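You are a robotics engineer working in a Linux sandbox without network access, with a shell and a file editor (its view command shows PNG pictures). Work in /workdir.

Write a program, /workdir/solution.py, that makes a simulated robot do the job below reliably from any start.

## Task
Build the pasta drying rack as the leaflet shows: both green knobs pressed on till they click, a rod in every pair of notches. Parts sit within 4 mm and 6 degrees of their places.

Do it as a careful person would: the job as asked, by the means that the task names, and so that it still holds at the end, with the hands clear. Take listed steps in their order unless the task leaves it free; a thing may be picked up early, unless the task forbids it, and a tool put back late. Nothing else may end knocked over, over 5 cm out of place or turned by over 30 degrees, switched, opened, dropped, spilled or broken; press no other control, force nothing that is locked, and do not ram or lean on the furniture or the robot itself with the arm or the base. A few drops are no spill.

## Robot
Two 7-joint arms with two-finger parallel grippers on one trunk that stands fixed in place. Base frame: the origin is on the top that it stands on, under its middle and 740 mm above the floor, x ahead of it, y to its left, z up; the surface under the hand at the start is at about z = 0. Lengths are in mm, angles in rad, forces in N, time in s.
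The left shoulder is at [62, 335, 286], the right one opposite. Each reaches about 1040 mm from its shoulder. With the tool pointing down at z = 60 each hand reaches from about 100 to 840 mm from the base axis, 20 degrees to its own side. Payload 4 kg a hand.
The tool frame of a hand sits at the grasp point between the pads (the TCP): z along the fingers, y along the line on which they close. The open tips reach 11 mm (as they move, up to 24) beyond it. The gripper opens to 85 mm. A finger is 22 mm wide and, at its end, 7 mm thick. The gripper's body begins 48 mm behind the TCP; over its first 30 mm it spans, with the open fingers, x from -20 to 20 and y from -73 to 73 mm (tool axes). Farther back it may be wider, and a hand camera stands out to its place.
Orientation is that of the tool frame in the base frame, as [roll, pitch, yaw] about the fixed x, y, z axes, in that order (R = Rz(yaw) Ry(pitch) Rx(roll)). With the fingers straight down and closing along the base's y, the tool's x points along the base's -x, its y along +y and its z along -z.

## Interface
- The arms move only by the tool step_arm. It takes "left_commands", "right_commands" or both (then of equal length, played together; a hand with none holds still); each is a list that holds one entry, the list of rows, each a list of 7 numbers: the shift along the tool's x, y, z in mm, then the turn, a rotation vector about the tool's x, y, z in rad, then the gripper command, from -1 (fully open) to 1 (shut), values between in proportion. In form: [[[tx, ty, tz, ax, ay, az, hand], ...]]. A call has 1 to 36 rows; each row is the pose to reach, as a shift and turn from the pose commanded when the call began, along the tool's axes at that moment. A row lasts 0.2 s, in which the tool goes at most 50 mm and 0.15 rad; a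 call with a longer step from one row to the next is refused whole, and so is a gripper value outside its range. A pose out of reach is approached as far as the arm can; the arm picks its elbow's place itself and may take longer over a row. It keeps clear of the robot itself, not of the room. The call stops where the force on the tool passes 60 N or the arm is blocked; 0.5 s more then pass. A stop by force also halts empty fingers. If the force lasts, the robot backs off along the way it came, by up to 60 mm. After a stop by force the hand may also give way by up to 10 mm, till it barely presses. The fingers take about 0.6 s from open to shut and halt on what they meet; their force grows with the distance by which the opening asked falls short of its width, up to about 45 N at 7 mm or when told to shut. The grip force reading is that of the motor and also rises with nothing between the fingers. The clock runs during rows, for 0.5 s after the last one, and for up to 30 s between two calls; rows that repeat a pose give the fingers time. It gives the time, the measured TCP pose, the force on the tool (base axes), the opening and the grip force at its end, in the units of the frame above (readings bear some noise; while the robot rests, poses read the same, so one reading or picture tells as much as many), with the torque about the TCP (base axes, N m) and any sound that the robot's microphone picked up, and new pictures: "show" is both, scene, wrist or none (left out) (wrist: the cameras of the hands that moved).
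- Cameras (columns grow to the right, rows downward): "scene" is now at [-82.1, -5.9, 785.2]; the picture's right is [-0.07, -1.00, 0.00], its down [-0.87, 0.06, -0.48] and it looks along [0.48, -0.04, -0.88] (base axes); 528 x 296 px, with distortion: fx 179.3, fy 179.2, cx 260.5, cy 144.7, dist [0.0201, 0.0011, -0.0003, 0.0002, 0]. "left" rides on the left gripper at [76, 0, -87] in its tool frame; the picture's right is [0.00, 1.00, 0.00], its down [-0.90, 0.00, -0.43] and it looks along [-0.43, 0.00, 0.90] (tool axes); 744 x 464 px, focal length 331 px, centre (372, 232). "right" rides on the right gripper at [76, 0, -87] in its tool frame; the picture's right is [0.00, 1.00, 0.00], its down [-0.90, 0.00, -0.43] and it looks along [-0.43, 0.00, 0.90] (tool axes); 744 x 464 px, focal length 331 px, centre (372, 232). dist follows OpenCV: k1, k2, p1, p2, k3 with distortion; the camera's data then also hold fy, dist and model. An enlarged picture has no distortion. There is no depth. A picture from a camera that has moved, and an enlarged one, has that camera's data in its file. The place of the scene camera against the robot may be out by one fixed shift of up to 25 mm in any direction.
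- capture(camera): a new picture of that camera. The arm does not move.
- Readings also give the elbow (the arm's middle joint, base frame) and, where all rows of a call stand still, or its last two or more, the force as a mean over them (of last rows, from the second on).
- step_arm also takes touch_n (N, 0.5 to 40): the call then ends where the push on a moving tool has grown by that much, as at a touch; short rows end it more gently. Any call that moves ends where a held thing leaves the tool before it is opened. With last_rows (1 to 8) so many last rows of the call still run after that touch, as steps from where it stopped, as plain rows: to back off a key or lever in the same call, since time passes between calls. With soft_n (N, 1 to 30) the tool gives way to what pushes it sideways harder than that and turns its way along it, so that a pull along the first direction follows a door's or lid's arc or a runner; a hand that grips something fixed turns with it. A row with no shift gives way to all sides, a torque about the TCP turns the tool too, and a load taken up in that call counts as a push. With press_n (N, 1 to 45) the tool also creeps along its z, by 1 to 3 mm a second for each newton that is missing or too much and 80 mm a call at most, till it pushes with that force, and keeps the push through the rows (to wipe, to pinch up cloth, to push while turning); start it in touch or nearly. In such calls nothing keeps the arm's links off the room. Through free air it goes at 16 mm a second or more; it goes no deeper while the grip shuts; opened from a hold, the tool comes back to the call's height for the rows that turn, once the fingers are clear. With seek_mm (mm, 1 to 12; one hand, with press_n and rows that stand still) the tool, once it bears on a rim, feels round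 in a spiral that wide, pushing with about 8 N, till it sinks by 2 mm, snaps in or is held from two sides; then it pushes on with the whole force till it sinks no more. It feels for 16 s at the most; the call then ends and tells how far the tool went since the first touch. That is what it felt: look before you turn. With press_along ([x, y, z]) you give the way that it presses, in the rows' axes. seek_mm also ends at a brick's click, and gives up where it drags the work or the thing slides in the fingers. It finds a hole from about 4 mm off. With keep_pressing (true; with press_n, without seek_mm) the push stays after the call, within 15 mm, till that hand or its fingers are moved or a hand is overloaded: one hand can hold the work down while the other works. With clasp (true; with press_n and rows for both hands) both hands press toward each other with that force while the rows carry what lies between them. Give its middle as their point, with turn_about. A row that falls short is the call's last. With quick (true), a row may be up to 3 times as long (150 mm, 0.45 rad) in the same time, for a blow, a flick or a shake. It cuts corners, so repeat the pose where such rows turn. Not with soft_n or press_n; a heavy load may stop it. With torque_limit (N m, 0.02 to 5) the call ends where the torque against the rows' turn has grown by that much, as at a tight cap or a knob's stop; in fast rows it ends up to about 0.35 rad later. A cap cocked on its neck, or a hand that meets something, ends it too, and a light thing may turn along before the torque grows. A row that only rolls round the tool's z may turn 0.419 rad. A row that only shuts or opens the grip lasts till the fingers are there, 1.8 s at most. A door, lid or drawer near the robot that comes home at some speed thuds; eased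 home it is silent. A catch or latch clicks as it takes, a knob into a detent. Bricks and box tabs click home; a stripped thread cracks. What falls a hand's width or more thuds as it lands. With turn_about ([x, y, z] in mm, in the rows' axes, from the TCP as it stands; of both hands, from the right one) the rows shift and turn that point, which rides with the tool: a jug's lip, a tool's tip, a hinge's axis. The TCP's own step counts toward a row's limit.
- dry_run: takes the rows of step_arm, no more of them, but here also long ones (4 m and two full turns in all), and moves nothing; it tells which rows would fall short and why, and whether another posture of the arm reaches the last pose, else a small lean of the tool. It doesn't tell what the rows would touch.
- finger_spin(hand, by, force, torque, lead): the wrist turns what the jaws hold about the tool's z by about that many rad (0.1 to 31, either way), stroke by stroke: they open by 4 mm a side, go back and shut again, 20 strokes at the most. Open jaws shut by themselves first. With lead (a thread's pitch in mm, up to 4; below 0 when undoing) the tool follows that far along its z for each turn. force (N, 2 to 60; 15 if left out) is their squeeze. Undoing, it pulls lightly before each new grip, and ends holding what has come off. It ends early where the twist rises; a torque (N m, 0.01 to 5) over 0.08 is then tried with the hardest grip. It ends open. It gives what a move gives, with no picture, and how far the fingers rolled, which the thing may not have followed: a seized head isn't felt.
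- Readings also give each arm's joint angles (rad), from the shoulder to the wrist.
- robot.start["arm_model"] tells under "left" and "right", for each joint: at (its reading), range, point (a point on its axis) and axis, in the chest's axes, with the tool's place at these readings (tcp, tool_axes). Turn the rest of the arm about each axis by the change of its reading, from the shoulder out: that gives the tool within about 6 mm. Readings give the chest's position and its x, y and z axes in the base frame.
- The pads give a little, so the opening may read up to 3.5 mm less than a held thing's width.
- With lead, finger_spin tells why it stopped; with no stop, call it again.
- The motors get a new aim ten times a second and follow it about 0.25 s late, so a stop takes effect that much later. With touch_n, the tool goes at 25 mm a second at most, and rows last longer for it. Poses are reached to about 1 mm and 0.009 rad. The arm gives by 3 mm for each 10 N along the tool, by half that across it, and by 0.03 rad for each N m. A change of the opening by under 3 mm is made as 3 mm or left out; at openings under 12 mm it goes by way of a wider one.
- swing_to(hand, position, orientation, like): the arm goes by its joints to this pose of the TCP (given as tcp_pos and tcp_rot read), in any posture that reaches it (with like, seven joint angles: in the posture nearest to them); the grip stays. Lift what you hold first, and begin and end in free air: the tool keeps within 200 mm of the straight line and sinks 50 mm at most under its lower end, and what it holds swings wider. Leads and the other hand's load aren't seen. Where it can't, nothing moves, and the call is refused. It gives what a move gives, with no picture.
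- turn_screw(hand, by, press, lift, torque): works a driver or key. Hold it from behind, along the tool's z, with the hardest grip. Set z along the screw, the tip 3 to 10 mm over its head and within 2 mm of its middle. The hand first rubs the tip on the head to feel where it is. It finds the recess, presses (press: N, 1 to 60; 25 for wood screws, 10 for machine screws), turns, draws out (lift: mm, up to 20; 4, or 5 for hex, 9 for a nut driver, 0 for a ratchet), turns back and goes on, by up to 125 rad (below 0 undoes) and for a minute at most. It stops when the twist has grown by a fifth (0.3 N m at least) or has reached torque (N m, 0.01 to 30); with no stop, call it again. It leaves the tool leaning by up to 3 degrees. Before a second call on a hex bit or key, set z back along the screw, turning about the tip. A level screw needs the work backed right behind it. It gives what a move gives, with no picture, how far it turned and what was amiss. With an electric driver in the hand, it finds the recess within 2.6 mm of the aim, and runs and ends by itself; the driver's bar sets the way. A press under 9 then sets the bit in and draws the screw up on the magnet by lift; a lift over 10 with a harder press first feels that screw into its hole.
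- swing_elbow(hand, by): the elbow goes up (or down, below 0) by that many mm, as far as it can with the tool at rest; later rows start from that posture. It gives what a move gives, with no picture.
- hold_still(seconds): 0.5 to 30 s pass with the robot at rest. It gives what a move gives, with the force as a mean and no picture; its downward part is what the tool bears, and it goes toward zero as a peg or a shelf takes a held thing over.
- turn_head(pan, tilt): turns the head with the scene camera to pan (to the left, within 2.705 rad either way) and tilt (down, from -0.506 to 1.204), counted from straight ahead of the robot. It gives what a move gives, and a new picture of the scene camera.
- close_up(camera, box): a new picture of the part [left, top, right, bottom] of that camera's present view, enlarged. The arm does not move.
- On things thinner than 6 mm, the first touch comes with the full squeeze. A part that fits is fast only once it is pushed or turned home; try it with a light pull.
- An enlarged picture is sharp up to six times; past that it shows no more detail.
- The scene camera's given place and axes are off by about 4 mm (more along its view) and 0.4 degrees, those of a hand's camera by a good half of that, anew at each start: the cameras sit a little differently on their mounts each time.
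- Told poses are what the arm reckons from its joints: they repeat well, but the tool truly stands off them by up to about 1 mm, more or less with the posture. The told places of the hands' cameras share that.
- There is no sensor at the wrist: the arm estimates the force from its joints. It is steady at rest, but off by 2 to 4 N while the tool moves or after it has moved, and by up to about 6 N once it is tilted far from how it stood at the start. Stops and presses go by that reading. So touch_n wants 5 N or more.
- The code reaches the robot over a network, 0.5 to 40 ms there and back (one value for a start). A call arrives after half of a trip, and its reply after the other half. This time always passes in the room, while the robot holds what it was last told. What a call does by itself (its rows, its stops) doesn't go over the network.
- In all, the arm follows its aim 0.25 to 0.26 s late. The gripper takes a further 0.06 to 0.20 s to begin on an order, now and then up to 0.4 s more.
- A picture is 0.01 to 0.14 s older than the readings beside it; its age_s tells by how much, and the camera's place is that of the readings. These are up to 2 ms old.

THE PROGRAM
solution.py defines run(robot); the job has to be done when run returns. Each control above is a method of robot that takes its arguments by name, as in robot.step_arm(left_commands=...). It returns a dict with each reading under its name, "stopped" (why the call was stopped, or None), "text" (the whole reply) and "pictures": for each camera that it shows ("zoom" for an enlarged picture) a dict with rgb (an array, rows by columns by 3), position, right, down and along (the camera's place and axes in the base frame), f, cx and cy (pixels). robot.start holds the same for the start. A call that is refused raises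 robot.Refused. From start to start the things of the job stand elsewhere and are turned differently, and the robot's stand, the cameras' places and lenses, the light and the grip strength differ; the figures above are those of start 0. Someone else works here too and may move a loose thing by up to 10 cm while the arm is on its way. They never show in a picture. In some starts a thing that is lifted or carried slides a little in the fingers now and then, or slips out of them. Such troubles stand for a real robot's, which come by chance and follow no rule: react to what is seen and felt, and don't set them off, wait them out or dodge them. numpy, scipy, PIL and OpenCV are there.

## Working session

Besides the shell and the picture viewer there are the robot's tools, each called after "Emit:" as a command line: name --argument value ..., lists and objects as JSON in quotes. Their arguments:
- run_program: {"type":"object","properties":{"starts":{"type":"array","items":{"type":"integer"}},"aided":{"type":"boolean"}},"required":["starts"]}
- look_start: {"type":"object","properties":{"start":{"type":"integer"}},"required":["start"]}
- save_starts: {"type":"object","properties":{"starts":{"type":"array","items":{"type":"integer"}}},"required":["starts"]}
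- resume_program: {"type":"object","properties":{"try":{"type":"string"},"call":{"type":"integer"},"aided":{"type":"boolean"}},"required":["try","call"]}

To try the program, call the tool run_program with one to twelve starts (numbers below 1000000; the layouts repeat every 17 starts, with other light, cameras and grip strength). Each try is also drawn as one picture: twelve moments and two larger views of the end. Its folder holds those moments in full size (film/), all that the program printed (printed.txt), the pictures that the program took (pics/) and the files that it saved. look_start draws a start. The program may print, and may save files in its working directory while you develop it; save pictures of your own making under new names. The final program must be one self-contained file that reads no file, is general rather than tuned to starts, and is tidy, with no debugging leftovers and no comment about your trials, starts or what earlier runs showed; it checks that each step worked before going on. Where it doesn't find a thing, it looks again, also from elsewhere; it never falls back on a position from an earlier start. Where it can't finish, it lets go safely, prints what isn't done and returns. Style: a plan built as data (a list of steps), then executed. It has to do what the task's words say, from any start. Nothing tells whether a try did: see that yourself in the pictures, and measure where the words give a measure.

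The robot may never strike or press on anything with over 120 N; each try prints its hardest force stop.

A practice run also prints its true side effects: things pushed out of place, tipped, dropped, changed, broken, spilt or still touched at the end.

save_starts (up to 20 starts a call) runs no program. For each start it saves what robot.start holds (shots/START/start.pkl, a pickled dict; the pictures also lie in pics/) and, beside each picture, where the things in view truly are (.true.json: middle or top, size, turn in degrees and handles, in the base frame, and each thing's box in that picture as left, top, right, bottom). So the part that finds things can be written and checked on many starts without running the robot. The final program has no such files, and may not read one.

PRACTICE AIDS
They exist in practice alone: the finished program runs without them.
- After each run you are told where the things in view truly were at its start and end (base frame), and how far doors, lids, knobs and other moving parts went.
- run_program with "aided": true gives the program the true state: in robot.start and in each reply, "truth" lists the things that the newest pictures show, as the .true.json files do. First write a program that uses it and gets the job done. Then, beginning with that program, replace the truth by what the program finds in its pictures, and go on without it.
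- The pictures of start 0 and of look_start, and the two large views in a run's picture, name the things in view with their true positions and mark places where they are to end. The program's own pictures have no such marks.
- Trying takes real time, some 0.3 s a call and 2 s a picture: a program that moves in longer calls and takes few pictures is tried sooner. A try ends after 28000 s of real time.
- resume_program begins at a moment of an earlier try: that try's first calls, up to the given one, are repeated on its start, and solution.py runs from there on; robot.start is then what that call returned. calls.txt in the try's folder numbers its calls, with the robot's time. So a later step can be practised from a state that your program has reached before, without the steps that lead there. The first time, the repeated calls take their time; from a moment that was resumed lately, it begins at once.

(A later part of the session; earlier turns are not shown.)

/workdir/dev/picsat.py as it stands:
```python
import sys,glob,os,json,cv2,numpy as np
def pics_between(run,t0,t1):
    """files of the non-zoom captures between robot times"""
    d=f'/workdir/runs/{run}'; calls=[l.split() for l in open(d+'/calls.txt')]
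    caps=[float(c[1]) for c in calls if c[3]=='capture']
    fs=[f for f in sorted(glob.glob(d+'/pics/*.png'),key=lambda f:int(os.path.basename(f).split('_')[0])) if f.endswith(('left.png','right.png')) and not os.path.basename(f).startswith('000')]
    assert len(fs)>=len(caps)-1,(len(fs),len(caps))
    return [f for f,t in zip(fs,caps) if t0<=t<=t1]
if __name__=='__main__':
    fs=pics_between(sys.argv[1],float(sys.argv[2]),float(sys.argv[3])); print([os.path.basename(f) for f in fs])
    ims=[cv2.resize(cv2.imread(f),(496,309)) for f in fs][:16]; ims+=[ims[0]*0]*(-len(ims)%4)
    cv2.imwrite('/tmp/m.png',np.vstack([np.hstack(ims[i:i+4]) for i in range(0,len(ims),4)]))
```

View /workdir/runs/024_start78/film.png

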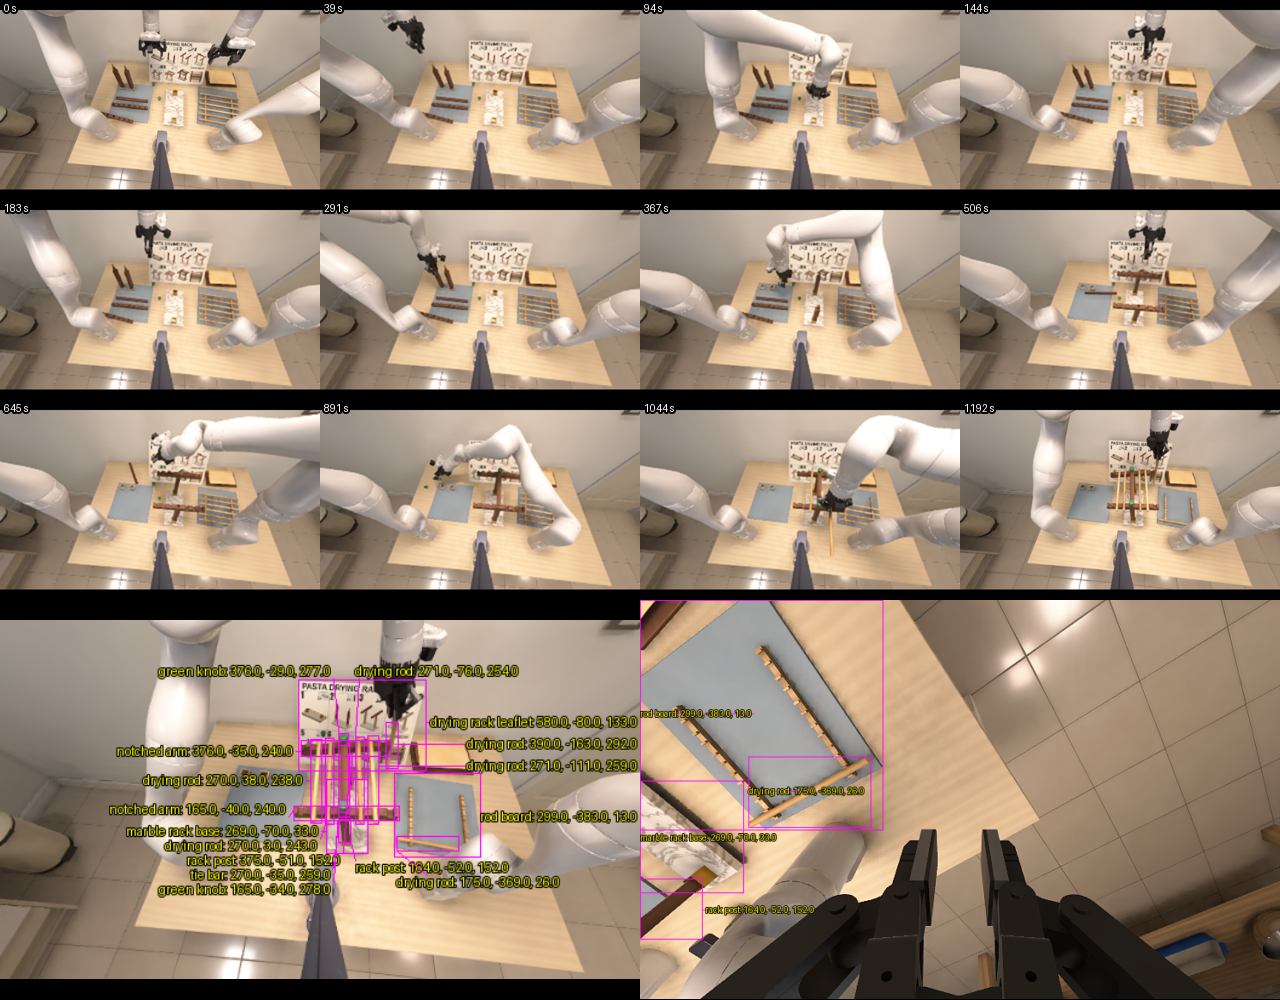

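```bash
cd /workdir && grep -h "cameras" runs/019*/log.txt runs/02*/log.txt | sed 's/np.float64//g; s/[()]//g; s/ \+/ /g' | sed 's/\[[^]]*\] rpy\[[^]]*\]//' | cut -c1-200 | awk '{print}' | tail -52; python3 dev/picsat.py 023_start78 225 267
```

```text
[ 135.8] cameras [[-0.7, -0.6, -5.5, 4.0, -0.4, -5.7], [0.6, 1.8, -4.1, -1.6, -0.5, -1.3]]  [0.78, 0.81, 0.81, 0.86, 0.88, 0.92, 0.87, 0.92]
[ 134.3] cameras [[-0.1, -0.0, -5.4, -2.3, 2.0, -0.3], [-1.2, 0.5, 0.0, 2.0, 2.4, -2.5]]  [0.97, 0.97, 0.92, 0.95, 0.91, 0.94, 0.84, 0.88]
[ 132.6] cameras [[0.3, 0.8, -1.0, 0.9, -1.9, 5.1], [-2.5, -2.9, -3.4, -0.6, -0.8, 4.6]]  [0.83, 0.96, 0.94, 0.9, 0.7, 0.71, 0.73, 0.81]
[ 130.3] cameras [[-1.9, 0.3, -0.7, -0.5, -2.5, -2.8], [-0.3, 2.3, -3.1, 3.8, -1.4, 2.7]]  [0.93, 0.96, 0.93, 0.97, 0.91, 0.94, 0.93, 0.85]
[ 134.5] cameras [[-1.1, 1.7, 9.2, 2.8, 0.9, -3.5], [-0.0, -2.0, -3.5, 3.4, 3.6, -1.1]]  [0.84, 0.78, 0.8, 0.84, 0.87, 0.86, 0.91, 0.92]
[ 130.8] cameras [[0.2, -1.0, 4.3, 1.5, 4.3, 3.9], [1.0, 2.0, 4.8, -1.1, -2.0, 1.1]]  [0.95, 0.91, 0.86, 0.7, 0.94, 0.92, 0.93, 0.91]
[ 135.6] cameras [[0.4, -1.3, -1.0, 2.3, 2.3, -0.0], [-1.5, 0.5, 4.6, 5.3, 2.6, -0.5]]  [0.85, 0.87, 0.83, 0.89, 0.8, 0.81, 0.73, 0.84]
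[ 135.4] cameras [[-0.3, 1.4, -5.8, 3.6, 4.3, -3.1], [-0.1, 0.9, 2.1, -0.1, 3.8, 2.0]]  [0.77, 0.35, 0.35, 0.9, 0.95, 0.78, 0.88, 0.71]
[ 134.6] cameras [[-1.0, -0.1, 0.5, -1.4, -1.2, 0.3], [-0.4, -0.8, -4.5, 4.9, -0.5, -3.6]]  [0.88, 0.91, 0.87, 0.89, 0.95, 0.93, 0.92, 0.93]
[ 131.9] cameras [[1.8, -3.0, -0.4, 0.1, -1.5, 0.4], [1.0, 2.4, 0.2, -2.1, -0.8, 0.0]]  [0.94, 0.88, 0.88, 0.89, 0.95, 0.91, 0.97, 0.92]
[ 142.3] cameras [[0.5, -0.2, -1.7, -0.2, 2.3, 0.7], [0.0, -1.1, -0.3, -2.9, 3.3, 1.6]]  [0.95, 0.4, 0.64, 0.73, 0.95, 0.91, 0.98, 0.96]
[ 133.1] cameras [[-1.0, -1.3, -0.2, 1.2, -4.2, -0.3], [1.0, -1.9, -1.7, -1.0, 1.1, 1.0]]  [0.92, 0.85, 0.85, 0.92, 0.93, 0.89, 0.93, 0.9]
[ 137.7] cameras [[2.6, -0.4, 0.1, -0.7, -0.5, -1.0], [1.1, 0.2, -3.6, 1.6, -1.6, -3.4]]  [0.96, 0.96, 0.86, 0.93, 0.92, 0.97, 0.93, 0.98]
[ 131.6] cameras [[1.1, -1.3, 4.4, 0.9, -0.2, -0.9], [1.3, -0.7, -1.6, -2.1, 2.1, 1.4]]  [0.94, 0.92, 0.95, 0.93, 0.91, 0.9, 0.91, 0.94]
[ 132.8] cameras [[1.6, -0.5, -2.2, -4.9, -4.7, -2.8], [1.8, 2.1, 3.0, -1.3, -4.9, -0.7]]  [0.88, 0.82, 0.81, 0.91, 0.92, 0.88, 0.88, 0.92]
[ 130.0] cameras [[0.2, -0.7, -0.3, -3.9, 1.9, -4.0], [0.7, 0.2, -0.6, 0.4, 2.0, -4.9]]  [0.88, 0.89, 0.88, 0.85, 0.92, 0.89, 0.95, 0.9]
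[ 133.3] cameras [[0.6, 0.4, -7.2, -1.0, 1.1, -2.9], [1.9, 1.4, 4.8, 3.0, -0.4, 5.8]]  [0.96, 0.94, 0.91, 0.97, 0.93, 0.96, 0.93, 0.96]
[ 136.3] cameras [[-1.0, -1.0, -1.5, -1.1, -5.5, 3.4], [1.7, 1.5, -1.5, -4.0, 1.1, 2.2]]  [0.91, 0.89, 0.87, 0.93, 0.91, 0.92, 0.9, 0.91]
[ 134.9] cameras [[-0.6, 0.9, -3.4, 0.7, 2.5, -2.1], [2.4, 1.4, -3.7, -2.4, -1.9, -0.2]]  [0.9, 0.89, 0.74, 0.91, 0.85, 0.8, 0.85, 0.91]
[ 133.8] cameras [[-3.1, 0.5, 1.6, 0.3, -4.8, 6.5], [-1.0, 1.4, -4.1, 3.7, -3.4, -1.7]]  [0.8, 0.79, 0.88, 0.88, 0.95, 0.92, 0.93, 0.93]
[ 135.1] cameras [[1.5, 2.6, 1.5, 2.7, -2.6, 2.7], [3.7, 0.1, -3.2, 6.1, -0.7, -0.1]]  [0.93, 0.92, 0.89, 0.78, 0.9, 0.22, 0.48, 0.93]
[ 139.0] cameras [[-0.2, -1.9, -0.1, 2.2, -1.2, 1.7], [-0.1, -1.4, 1.1, -0.5, -5.8, 1.1]]  [0.91, 0.89, 0.86, 0.92, 0.93, 0.89, 0.86, 0.85]
[ 134.7] cameras [[-3.1, 1.1, -0.9, 0.8, -0.4, -2.3], [-0.2, -2.0, 3.0, 0.8, -1.4, -0.0]]  [0.93, 0.92, 0.88, 0.95, 0.94, 0.93, 0.98, 0.97]
[ 142.2] cameras [[2.8, -1.0, -3.6, 1.1, 1.5, -4.3], [-1.0, -0.1, -1.1, -0.9, -1.1, 0.6]]  [0.85, 0.79, 0.8, 0.76, 0.91, 0.93, 0.94, 0.92]
[ 140.5] cameras [[0.1, -1.9, 1.8, -0.4, 4.4, 0.3], [0.4, 0.9, -0.7, 2.3, 3.7, -1.5]]  [0.85, 0.88, 0.87, 0.92, 0.91, 0.91, 0.82, 0.88]
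[ 136.2] cameras [[0.3, 0.1, 1.4, 2.7, -3.1, -1.0], [-0.9, 0.1, -1.6, -0.3, -4.0, 2.1]]  [0.89, 0.92, 0.9, 0.91, 0.78, 0.94, 0.91, 0.97]
[ 139.6] cameras [[2.5, 1.0, -2.5, -1.2, -4.1, 3.4], [1.3, 1.9, 3.1, 0.5, 3.0, 6.8]]  [0.89, 0.92, 0.88, 0.9, 0.92, 0.92, 0.87, 0.93]
[ 135.0] cameras [[1.2, -0.9, -1.8, -1.3, 4.3, 1.0], [-1.2, -0.3, -2.0, 1.2, 3.4, 0.3]]  [0.96, 0.97, 0.93, 0.97, 0.96, 0.96, 0.94, 0.92]
[ 140.3] cameras [[-3.4, -0.8, -4.7, 1.4, -0.4, 0.5], [-0.1, -0.8, -2.5, 0.7, 4.0, 3.1]]  [0.98, 0.95, 0.95, 0.97, 0.86, 0.35, 0.98, 0.91]
[ 139.2] cameras [[0.5, 0.7, 1.8, -4.0, -0.4, 0.5], [0.9, -2.6, 0.5, -2.3, 1.8, 0.7]]  [0.92, 0.89, 0.93, 0.92, 0.93, 0.61, 0.92, 0.88]
[ 137.7] cameras [[0.5, -2.0, 1.3, -2.8, -2.3, -3.2], [0.8, 2.4, 1.3, 2.7, 2.6, -2.5]]  [0.94, 0.89, 0.91, 0.92, 0.93, 0.92, 0.87, 0.91]
[ 134.1] cameras [[1.6, -2.5, -3.2, 2.6, -4.0, -0.7], [-1.5, 0.3, 1.0, -1.1, 0.2, 5.7]]  [0.94, 0.88, 0.91, 0.93, 0.91, 0.92, 0.95, 0.93]
[ 134.4] cameras [[0.5, -0.8, -1.0, 0.5, -5.5, 0.4], [-1.6, -0.2, 3.7, 0.7, 3.8, 1.6]]  [0.92, 0.9, 0.91, 0.88, 0.83, 0.84, 0.87, 0.84]
[ 138.7] cameras [[-0.6, -0.4, 1.1, -1.8, -1.1, -1.4], [0.1, 0.1, -1.5, 2.4, -0.7, 1.9]]  [0.87, 0.87, 0.79, 0.93, 0.91, 0.93, 0.93, 0.89]
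[ 139.6] cameras [[1.2, -1.3, 1.5, 0.4, -1.7, -0.5], [-1.0, -0.7, 0.8, 4.3, -0.9, 2.2]]  [0.96, 0.97, 0.92, 0.95, 0.94, 0.84, 0.93, 0.97]
[ 136.4] cameras [[0.2, 1.7, -4.6, 2.3, -0.7, -3.2], [-1.1, -0.1, -1.6, -0.6, 0.4, 0.2]]  [0.93, 0.82, 0.93, 0.89, 0.97, 0.93, 0.95, 0.91]
[ 137.7] cameras [[2.9, -1.4, 4.9, 1.1, -3.1, 2.7], [-0.2, -2.7, -0.7, 1.4, -3.2, 1.3]]  [0.98, 0.71, 0.7, 0.8, 0.97, 0.98, 0.98, 0.98]
[ 132.8] cameras [[-0.5, 2.8, 2.1, -1.2, -3.0, -0.8], [-0.1, 0.5, -6.1, -2.3, -3.8, 0.9]]  [0.79, 0.81, 0.72, 0.77, 0.89, 0.85, 0.76, 0.3]
[ 133.5] cameras [[1.7, 0.2, -1.2, 1.0, -2.0, 0.3], [-1.5, -0.6, -2.6, -4.0, -4.7, -2.4]]  [0.89, 0.82, 0.8, 0.9, 0.95, 0.87, 0.85, 0.93]
[ 132.7] cameras [[2.7, 0.0, -1.2, -3.0, -1.5, -1.4], [0.7, 2.8, -3.9, 2.6, -2.5, -0.9]]  [0.92, 0.91, 0.91, 0.89, 0.89, 0.87, 0.89, 0.87]
[ 133.1] cameras [[3.0, 0.1, -2.0, -1.1, 2.8, -0.7], [0.8, 0.5, 5.8, 1.3, -0.9, 2.0]]  [0.83, 0.82, 0.76, 0.75, 0.9, 0.93, 0.95, 0.96]
[ 138.6] cameras [[-0.8, -0.5, 6.0, -2.7, -0.9, -0.8], [-2.1, 2.9, 2.8, -2.6, 3.5, -4.2]]  [0.89, 0.89, 0.85, 0.91, 0.91, 0.93, 0.91, 0.92]
[ 139.7] cameras [[-1.5, 0.1, 3.2, -0.8, -4.1, 1.7], [0.5, -0.1, -1.9, 0.3, 0.1, 0.0]]  [0.88, 0.92, 0.88, 0.94, 0.88, 0.9, 0.82, 0.87]
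[ 138.8] cameras [[-1.2, -1.4, -0.4, 4.4, 6.5, 2.9], [1.2, -0.7, 0.7, -3.5, -4.0, -0.1]]  [0.84, 0.32, 0.7, 0.88, 0.96, 0.93, 0.96, 0.94]
[ 133.9] cameras [[0.3, -0.8, -2.4, 0.8, 1.4, -0.7], [0.9, -0.2, 1.2, 0.9, -0.0, -0.7]]  [0.97, 0.98, 0.98, 0.97, 0.95, 0.33, 0.38, 0.9]
[ 137.8] cameras [[2.5, 2.7, -4.7, 1.0, -3.0, -1.2], [0.9, -0.9, -7.2, -1.9, -3.0, 1.8]]  [0.96, 0.87, 0.94, 0.94, 0.73, 0.3, 0.95, 0.83]
[ 140.3] cameras [[0.4, 1.0, 0.3, 2.4, 3.8, 2.5], [-1.6, -1.8, -1.0, -1.6, 4.0, -4.4]]  [0.92, 0.92, 0.95, 0.9, 0.97, 0.9, 0.94, 0.92]
[ 137.4] cameras [[-1.3, 1.4, 3.4, 5.5, 1.4, 0.7], [1.5, -2.8, -0.7, -4.6, -1.1, 5.0]]  [0.82, 0.79, 0.59, 0.53, 0.88, 0.81, 0.94, 0.92]
[ 132.5] cameras [[-0.6, -2.3, -2.2, -0.7, -1.5, -4.9], [-1.4, 2.2, 5.3, -0.1, 5.5, -5.1]]  [0.91, 0.86, 0.92, 0.93, 0.86, 0.8, 0.79, 0.88]
[ 141.1] cameras [[1.6, -0.1, 0.0, -1.6, -2.2, -3.0], [-1.7, 1.3, -1.8, -2.5, -2.0, 3.1]]  [0.9, 0.87, 0.88, 0.89, 0.91, 0.9, 0.87, 0.89]
[ 134.0] TROUBLE Trouble"the base isn't where it was" ['tune_cameras:1745']
[ 266.5] cameras [[-1.0, -2.3, 1.5, 0.1, -1.0, 2.7], [-0.1, -0.8, -4.6, 2.8, 2.3, -1.2]]  [0.86, 0.27, 0.38, 0.86, 0.9, 0.82, 0.86, 0.86]
['123_left.png', '127_left.png', '130_left.png', '137_right.png', '140_right.png', '144_right.png', '147_right.png']
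```

View /tmp/m.png

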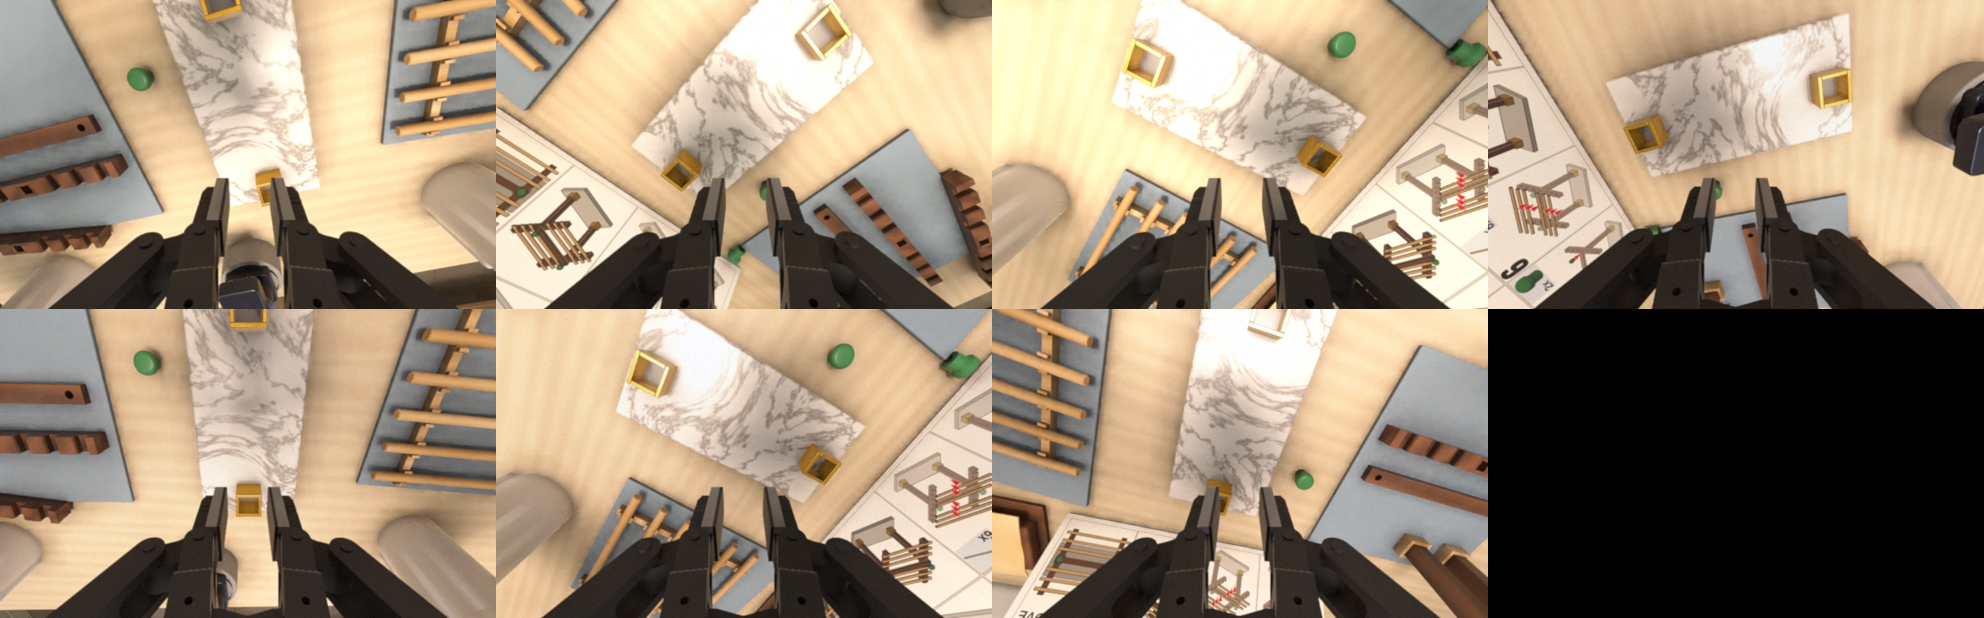

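```bash
cd /workdir && wc -l src/*.py && cat src/g_motion.py
```

```text
    88 src/a_geometry.py
   235 src/b_shapes.py
    94 src/c_kinematics.py
   328 src/d_vision.py
   239 src/e_search.py
   145 src/f_hand.py
   259 src/g_motion.py
   172 src/h_plan.py
   171 src/i_workshop.py
   409 src/j_builder.py
    39 src/z_run.py
  2179 total
# ----------------------------------------------------------------------------
# Moving without touching anything
# ----------------------------------------------------------------------------

TRAVEL_MARGIN = 25.0
SWIVELS = np.array([0.0, -0.45, 0.45])
TRUNK = np.r_[np.linspace((0, 0, 0, 48), (0, 0, 180, 48), 7), np.linspace((-15, 0, 220, 48), (-82, 0, 785, 70), 10)]


def hand_spheres(width):
    """Spheres (x, y, z, radius) round the fingers, the gripper, its camera and the wrist, in the tool frame."""
    half, tip = width / 2, fingertip(width)
    finger = np.concatenate(
        [np.linspace((x, half + 3.5, tip - 3.5, 3.5), (x, half + 3.5, tip - 35, 3.5), 5) for x in (-7.5, 0, 7.5)]
        + [np.linspace((x, half + 9.5, tip - 11, 5), (x, half + 9.5, tip - 41, 5), 4) for x in (-3.5, 3.5)]
        + [np.linspace((x, half + 20, tip - 51, 14), (x, 58, -76, 16), 4) for x in (-4, 4)]
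        + [[(x, half + y, tip, 0) for x in (-11, 11) for y in (0, 7)], [(0, 14, -68, 21), (0, 34, -78, 22)]])
    body = np.concatenate([np.linspace((0, 0, -110, 42), (0, 0, -275, 48), 6), [(0, 0, -WRIST_TO_TCP, 60)],
                           [(-40, 0, -96, 21), (-40, 0, -112, 21), (58, 0, -104, 19), (76, 0, -99, 20), (88, 0, -101, 20)],
                           np.linspace((56, -28, -151, 26), (56, 28, -151, 26), 3)])
    return np.r_[finger, finger * [1, -1, 1, 1], body]


def part_spheres(shape):
    """Spheres along the longest axis of a part."""
    low, high = shape.bounds
    half = (high - low) / 2
    radius = np.linalg.norm(np.sort(half)[:2])
    along = np.eye(3)[half.argmax()] * max(half.max() - 0.6 * radius, 0)
    count = int(half.max() / 7) + 1
    return np.c_[np.linspace(low + half - along, low + half + along, count), np.full(count, radius)]


def carried(tools, spheres):
    """The spheres, given in the tool frame, at each of the tool poses."""
    centres = spheres[:, :3] @ tools[:, :3, :3].transpose(0, 2, 1) + tools[:, None, :3, 3]
    return np.concatenate([centres, np.broadcast_to(spheres[:, 3:], (*centres.shape[:2], 1))], axis=2)


def link_spheres(points):
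    """Spheres round the upper arm and the forearm, from each posture's joint points."""
    shoulder, elbow, wrist = (np.c_[points[:, j], np.full(len(points), r)] for j, r in ((1, 60), (3, 58), (5, 50)))
    return np.stack([*np.linspace(shoulder, elbow, 7)[2:], *np.linspace(elbow, wrist, 6)[1:-1]], axis=1)


def stand_spheres(hand):
    """Spheres round the fixed stand of an arm and its shoulder."""
    x, y, z = hand.arm.shoulder
    return np.r_[np.linspace((x, y, 0, 54), (x, y, z - 90, 54), 7), [(x, y, z - 15, 82), (x, y, z + 50, 75)]]


def clearance(spheres, things, balls=None):
    """For each set of spheres, its least distance from the things and from other spheres."""
    centres = spheres[..., :3].reshape(-1, 3)
    least = np.full(len(centres), np.inf)
    for thing in things:
        least = np.minimum(least, thing.shape.distance(apply(inverse(thing.pose), centres)))
    if balls is not None:
        least = np.minimum(least, (cdist(centres, balls[:, :3]) - balls[:, 3]).min(axis=1))
    return (least.reshape(spheres.shape[:-1]) - spheres[..., 3]).min(axis=-1)


def lowest(spheres):
    return (spheres[..., 2] - spheres[..., 3]).min(axis=-1)


class Way:
    """The search for a way between two postures of an arm.

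    The way keeps clear of everything by a margin that grows away from its ends; where it is narrow, by a share of that.
    """

    def __init__(self, arms, hand, goal):
        self.arms, self.hand, self.share = arms, hand, 1.0
        self.ends = np.array([hand.joints, goal])
        self.end_points, room = self.points(self.ends), arms.room(hand, self.ends)
        self.allowed = np.minimum(0.7 * room, room - 3)

    def points(self, joints):
        return self.hand.arm.forward(np.array(joints))[0][:, :3, 3]

    def distances(self, some, others):
        return cdist(self.points(some), self.points(others)) / 200 + cdist(some, others)

    def is_clear(self, joints):
        away = np.maximum(cdist(self.points(joints), self.end_points) - 15, 0)
        wanted = np.minimum(np.maximum(self.allowed, 0) + 0.15 * away, TRAVEL_MARGIN)
        return self.arms.room(self.hand, joints) >= (self.share * wanted + np.minimum(self.allowed + 0.3 * away, 0)).min(axis=1)

    def advance(self, start, end):
        """The end posture if the straight way to it is free, else one well short of where it is blocked."""
        joints = self.hand.arm.between(start, end, 15, 0.07)
        clear = self.is_clear(joints)
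        return end if clear.all() else joints[int(0.7 * clear.argmin())]

    def detours(self):
        """Postures above the line between the ends, scattered round it, and drawn lengthwise from the start."""
        hand, random = self.hand, self.arms.random
        along = hand.pose[:3, :3] @ Thing(hand.held.kind, hand.grip).axis if hand.held else hand.pose[:3, 0]
        lifts = [(share, Z * height) for share in np.linspace(0, 1, 5) for height in range(50, 400, 60)]
        draws = [(0, along * length + Z * height) for length in range(-270, 271, 60) for height in (-25, 0, 120, 240)]
        sizes = np.minimum(random.uniform(0.15, 1.8, (300, 1)), 1)
        scattered = zip(random.uniform(-0.5, 1.5, 300).clip(0, 1), sizes * random.uniform((-170, -170, -30), (170, 170, 330), (300, 3)))
        shares, moves = (np.array(column) for column in zip(*lifts, *draws, *scattered))
        joints = self.ends[0] + shares[:, None] * (self.ends[1] - self.ends[0])
        tools = hand.arm.forward(joints)[0]
        tools[:, :3, 3] += moves
        tools[-150:, :3, :3] = Rotation.from_rotvec(sizes[-150:] * random.normal(0, 0.2, (150, 3))).as_matrix() @ tools[-150:, :3, :3]
        joints, reached = hand.arm.polish(tools, joints)
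        return joints[reached & (hand.arm.slack(joints) > 0.08) & (tools[:, 2, 3] < 620)]

    def variants(self, count):
        """Postures at random round both ends, the tool pointing more or less down."""
        arm, random = self.hand.arm, self.arms.random
        joints = self.ends[random.integers(2, size=count)] + random.normal(0, [0.3, 0.3, 0.1, 0.3, 0.3, 0.3, 0.9], (count, 7))
        return joints[(arm.slack(joints) > 0.08) & (arm.forward(joints)[0][:, 2, 2] < -0.6)]

    def shortest(self, stops):
        """The shortest free way that goes by some of these postures, roomy ones by choice; None if none is found."""
        tightness = 40 / np.r_[99, 99, np.clip(self.arms.room(self.hand, stops), TRAVEL_MARGIN, 99)]
        nodes, cleared = np.r_[self.ends, stops], set()
        cost = self.distances(nodes, nodes) * (tightness + tightness[:, None]) + 0.8
        for _ in range(250):
            previous, path = dijkstra(cost, indices=1, return_predecessors=True)[1], [0]
            if previous[0] < 0:
                break
            while path[-1] != 1:
                path.append(previous[path[-1]])
            for leg in zip(path, path[1:]):
                if leg not in cleared and not np.array_equal(self.advance(*nodes[list(leg)]), nodes[leg[1]]):
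                    cost[leg] = cost[leg[::-1]] = 0
                    break
                cleared.add(leg)
            else:
                return nodes[path]
        return None

    def threaded(self, targets):
        """A way found by growing free branches from both ends toward the targets till two meet; None if none do."""
        trees = [[[end]] for end in self.ends]
        for target in targets:
            tips = []
            for tree in sorted(trees, key=len):
                branch = tree[self.distances([target], [branch[-1] for branch in tree]).argmin()]
                target = self.advance(branch[-1], target)
                if np.array_equal(target, branch[-1]):
                    break
                tree.append(branch + [target])
                tips.append(target)
            if len(tips) == 2 and np.array_equal(*tips):
                return np.array(trees[0][-1] + trees[1][-1][-2::-1])
        return None

    def find(self):
        """The postures at the corners of the way."""
        for self.share in (1.0, 0.8, 0.6, 0.45, 0.3, 0.2):
            if np.array_equal(self.advance(*self.ends), self.ends[1]):
                return self.ends
            detours = self.detours()
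            way = self.shortest(detours[self.is_clear(detours)])
            if way is None:
                way = self.threaded(self.arms.random.permutation(np.r_[detours, self.variants(900)]))
                shorter = None if way is None else self.shortest(way[1:-1])
                way = way if shorter is None else shorter
            if way is not None:
                return way
        raise Trouble("there is no free way")


class Arms:
    """Both arms among the things on the table."""

    def __init__(self, robot):
        readings = dict(robot.start)
        self.hands = [Hand(robot, name, readings) for name in HANDS]
        self.things = [Thing("unseen", np.eye(4)), Thing("wall", np.eye(4))]
        self.stands = np.concatenate([TRUNK] + [stand_spheres(hand) for hand in self.hands])
        self.random = np.random.default_rng(0)

    def other(self, hand):
        return self.hands[hand is self.hands[0]]

    def obstacles(self, *ignored):
        return [thing for thing in self.things if thing not in ignored]

    def load(self, hand):
        """Spheres round the hand and what it holds, in the tool frame."""
        spheres = hand_spheres(hand.width if hand.held else hand.opening)
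        return np.r_[spheres, carried(hand.grip[None], part_spheres(hand.held.shape))[0]] if hand.held else spheres

    def room(self, hand, joints):
        """How far the arm and its load are, in each posture, from the table, the things and the rest of the robot."""
        other, things = self.other(hand), self.obstacles(hand.held)
        tools, points, _ = other.arm.forward(other.joints[None])
        rest = np.r_[link_spheres(points)[0], carried(tools, self.load(other)[-16:])[0], carried(tools, np.array([[0, 0, -40, 80]]))[0]]
        tools, points, _ = hand.arm.forward(joints)
        load, links = carried(tools, self.load(hand)), link_spheres(points)
        front, upper_arm = load[:, -36:, None], links[:, None, :3]
        own = np.linalg.norm((front - upper_arm)[..., :3], axis=3) - (front + upper_arm)[..., 3]
        return np.min([clearance(load, things, np.r_[rest, self.stands]), lowest(load) - BOARD_TOP, own.min(axis=(1, 2)),
                       clearance(links, things, np.r_[rest, TRUNK, stand_spheres(other)])], axis=0)

    def postures(self, hand, paths):
        """For each short path of tool poses: the best posture at its start, and a cost (infinite without one)."""
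        count, length = paths.shape[:2]
        paths, swivels = np.repeat(paths, len(SWIVELS), axis=0), np.tile(SWIVELS, count)
        first, slack = hand.arm.solve(paths[:, 0], swivels)
        joints = first.copy()
        for k in range(length):
            alive = np.flatnonzero(slack > 0.06)
            if len(alive):
                joints[alive], reached = hand.arm.polish(paths[alive, k], joints[alive], rounds=4)
                links = link_spheres(hand.arm.forward(joints[alive])[1])
                free = clearance(links, self.obstacles(hand.held), np.r_[TRUNK, stand_spheres(self.other(hand))]) > 20
                slack[alive] = np.where(reached & free, np.minimum(slack[alive], hand.arm.slack(joints[alive])), -1)
        cost = np.where(slack > 0.06, 8 * np.maximum(0.35 - slack, 0) + 1.5 * np.abs(swivels), np.inf).reshape(count, -1)
        best = cost.argmin(axis=1)
        return first.reshape(count, -1, 7)[np.arange(count), best], cost.min(axis=1)

    def travel(self, hand, target, joints=None, onward=()):
        """Takes the tool to the target through free air, into a posture from which it can reach the onward poses."""
        if joints is None:
            (joints,), (cost,) = self.postures(hand, np.array([[target, *onward]]))
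            if not np.isfinite(cost):
                raise Trouble("a pose is out of reach")
        distance, angle = gap(hand.pose, target)
        near = distance < 260 and angle < 0.6 and hand.can_reach([target, *onward]) is not None
        route = Way(self, hand, hand.can_reach([target]) if near else joints).find()
        DEBUG('route', hand, route)
        for leg, (start, end) in enumerate(zip(route, route[1:]), 2):
            tools = hand.arm.forward(hand.arm.between(start, end, 40, 0.125))[0]
            if leg == len(route):
                tools[-1] = target
            if hand.follow(tools[1:]):
                raise Trouble("the part has slipped out" if hand.held and hand.width < 4 else "a move was stopped")
            if not hand.is_at(tools[-1]):
                hand.swing(tools[-1], end)
        if hand.can_reach(onward or [target]) is None:
            hand.swing(target, joints)

    def park(self, hand):
        """Takes a hand out of the other one's way."""
        spot = tool_down((130, 670 * hand.side, 400), 0.6 * hand.side)
        if not hand.is_at(spot):
            self.travel(hand, spot)

    def rate(self, hand, paths, opening, ignored, floor):
        """For each path of tool poses: a cost (infinite if the hand would touch or not reach), and its first posture."""
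        spheres = carried(paths.reshape(-1, 4, 4), hand_spheres(opening))
        room = clearance(spheres, self.obstacles(*ignored), self.stands).reshape(len(paths), -1).min(axis=1)
        height = lowest(spheres).reshape(len(paths), -1).min(axis=1)
        wrists = paths[..., :3, 3] - WRIST_TO_TCP * paths[..., :3, 2]
        in_front = (wrists[..., 0] > np.where(wrists[..., 1] * hand.side > 450, -200, 0)).all(axis=1)
        free = (room > 0.5) & (height > floor + 0.8) & in_front
        cost, joints = np.full(len(paths), np.inf), np.zeros((len(paths), 7))
        if free.any():
            joints[free], cost[free] = self.postures(hand, paths[free])
        turning, slant = 0.12 * np.abs(joints - hand.joints)[:, 4:].max(axis=1), 7 * np.abs(paths[:, 0, 2, 1])
        return cost + 4 * ramp(-room, -14, 0) + 0.7 * (height < BOARD_TOP + 1) + turning + slant, joints
```

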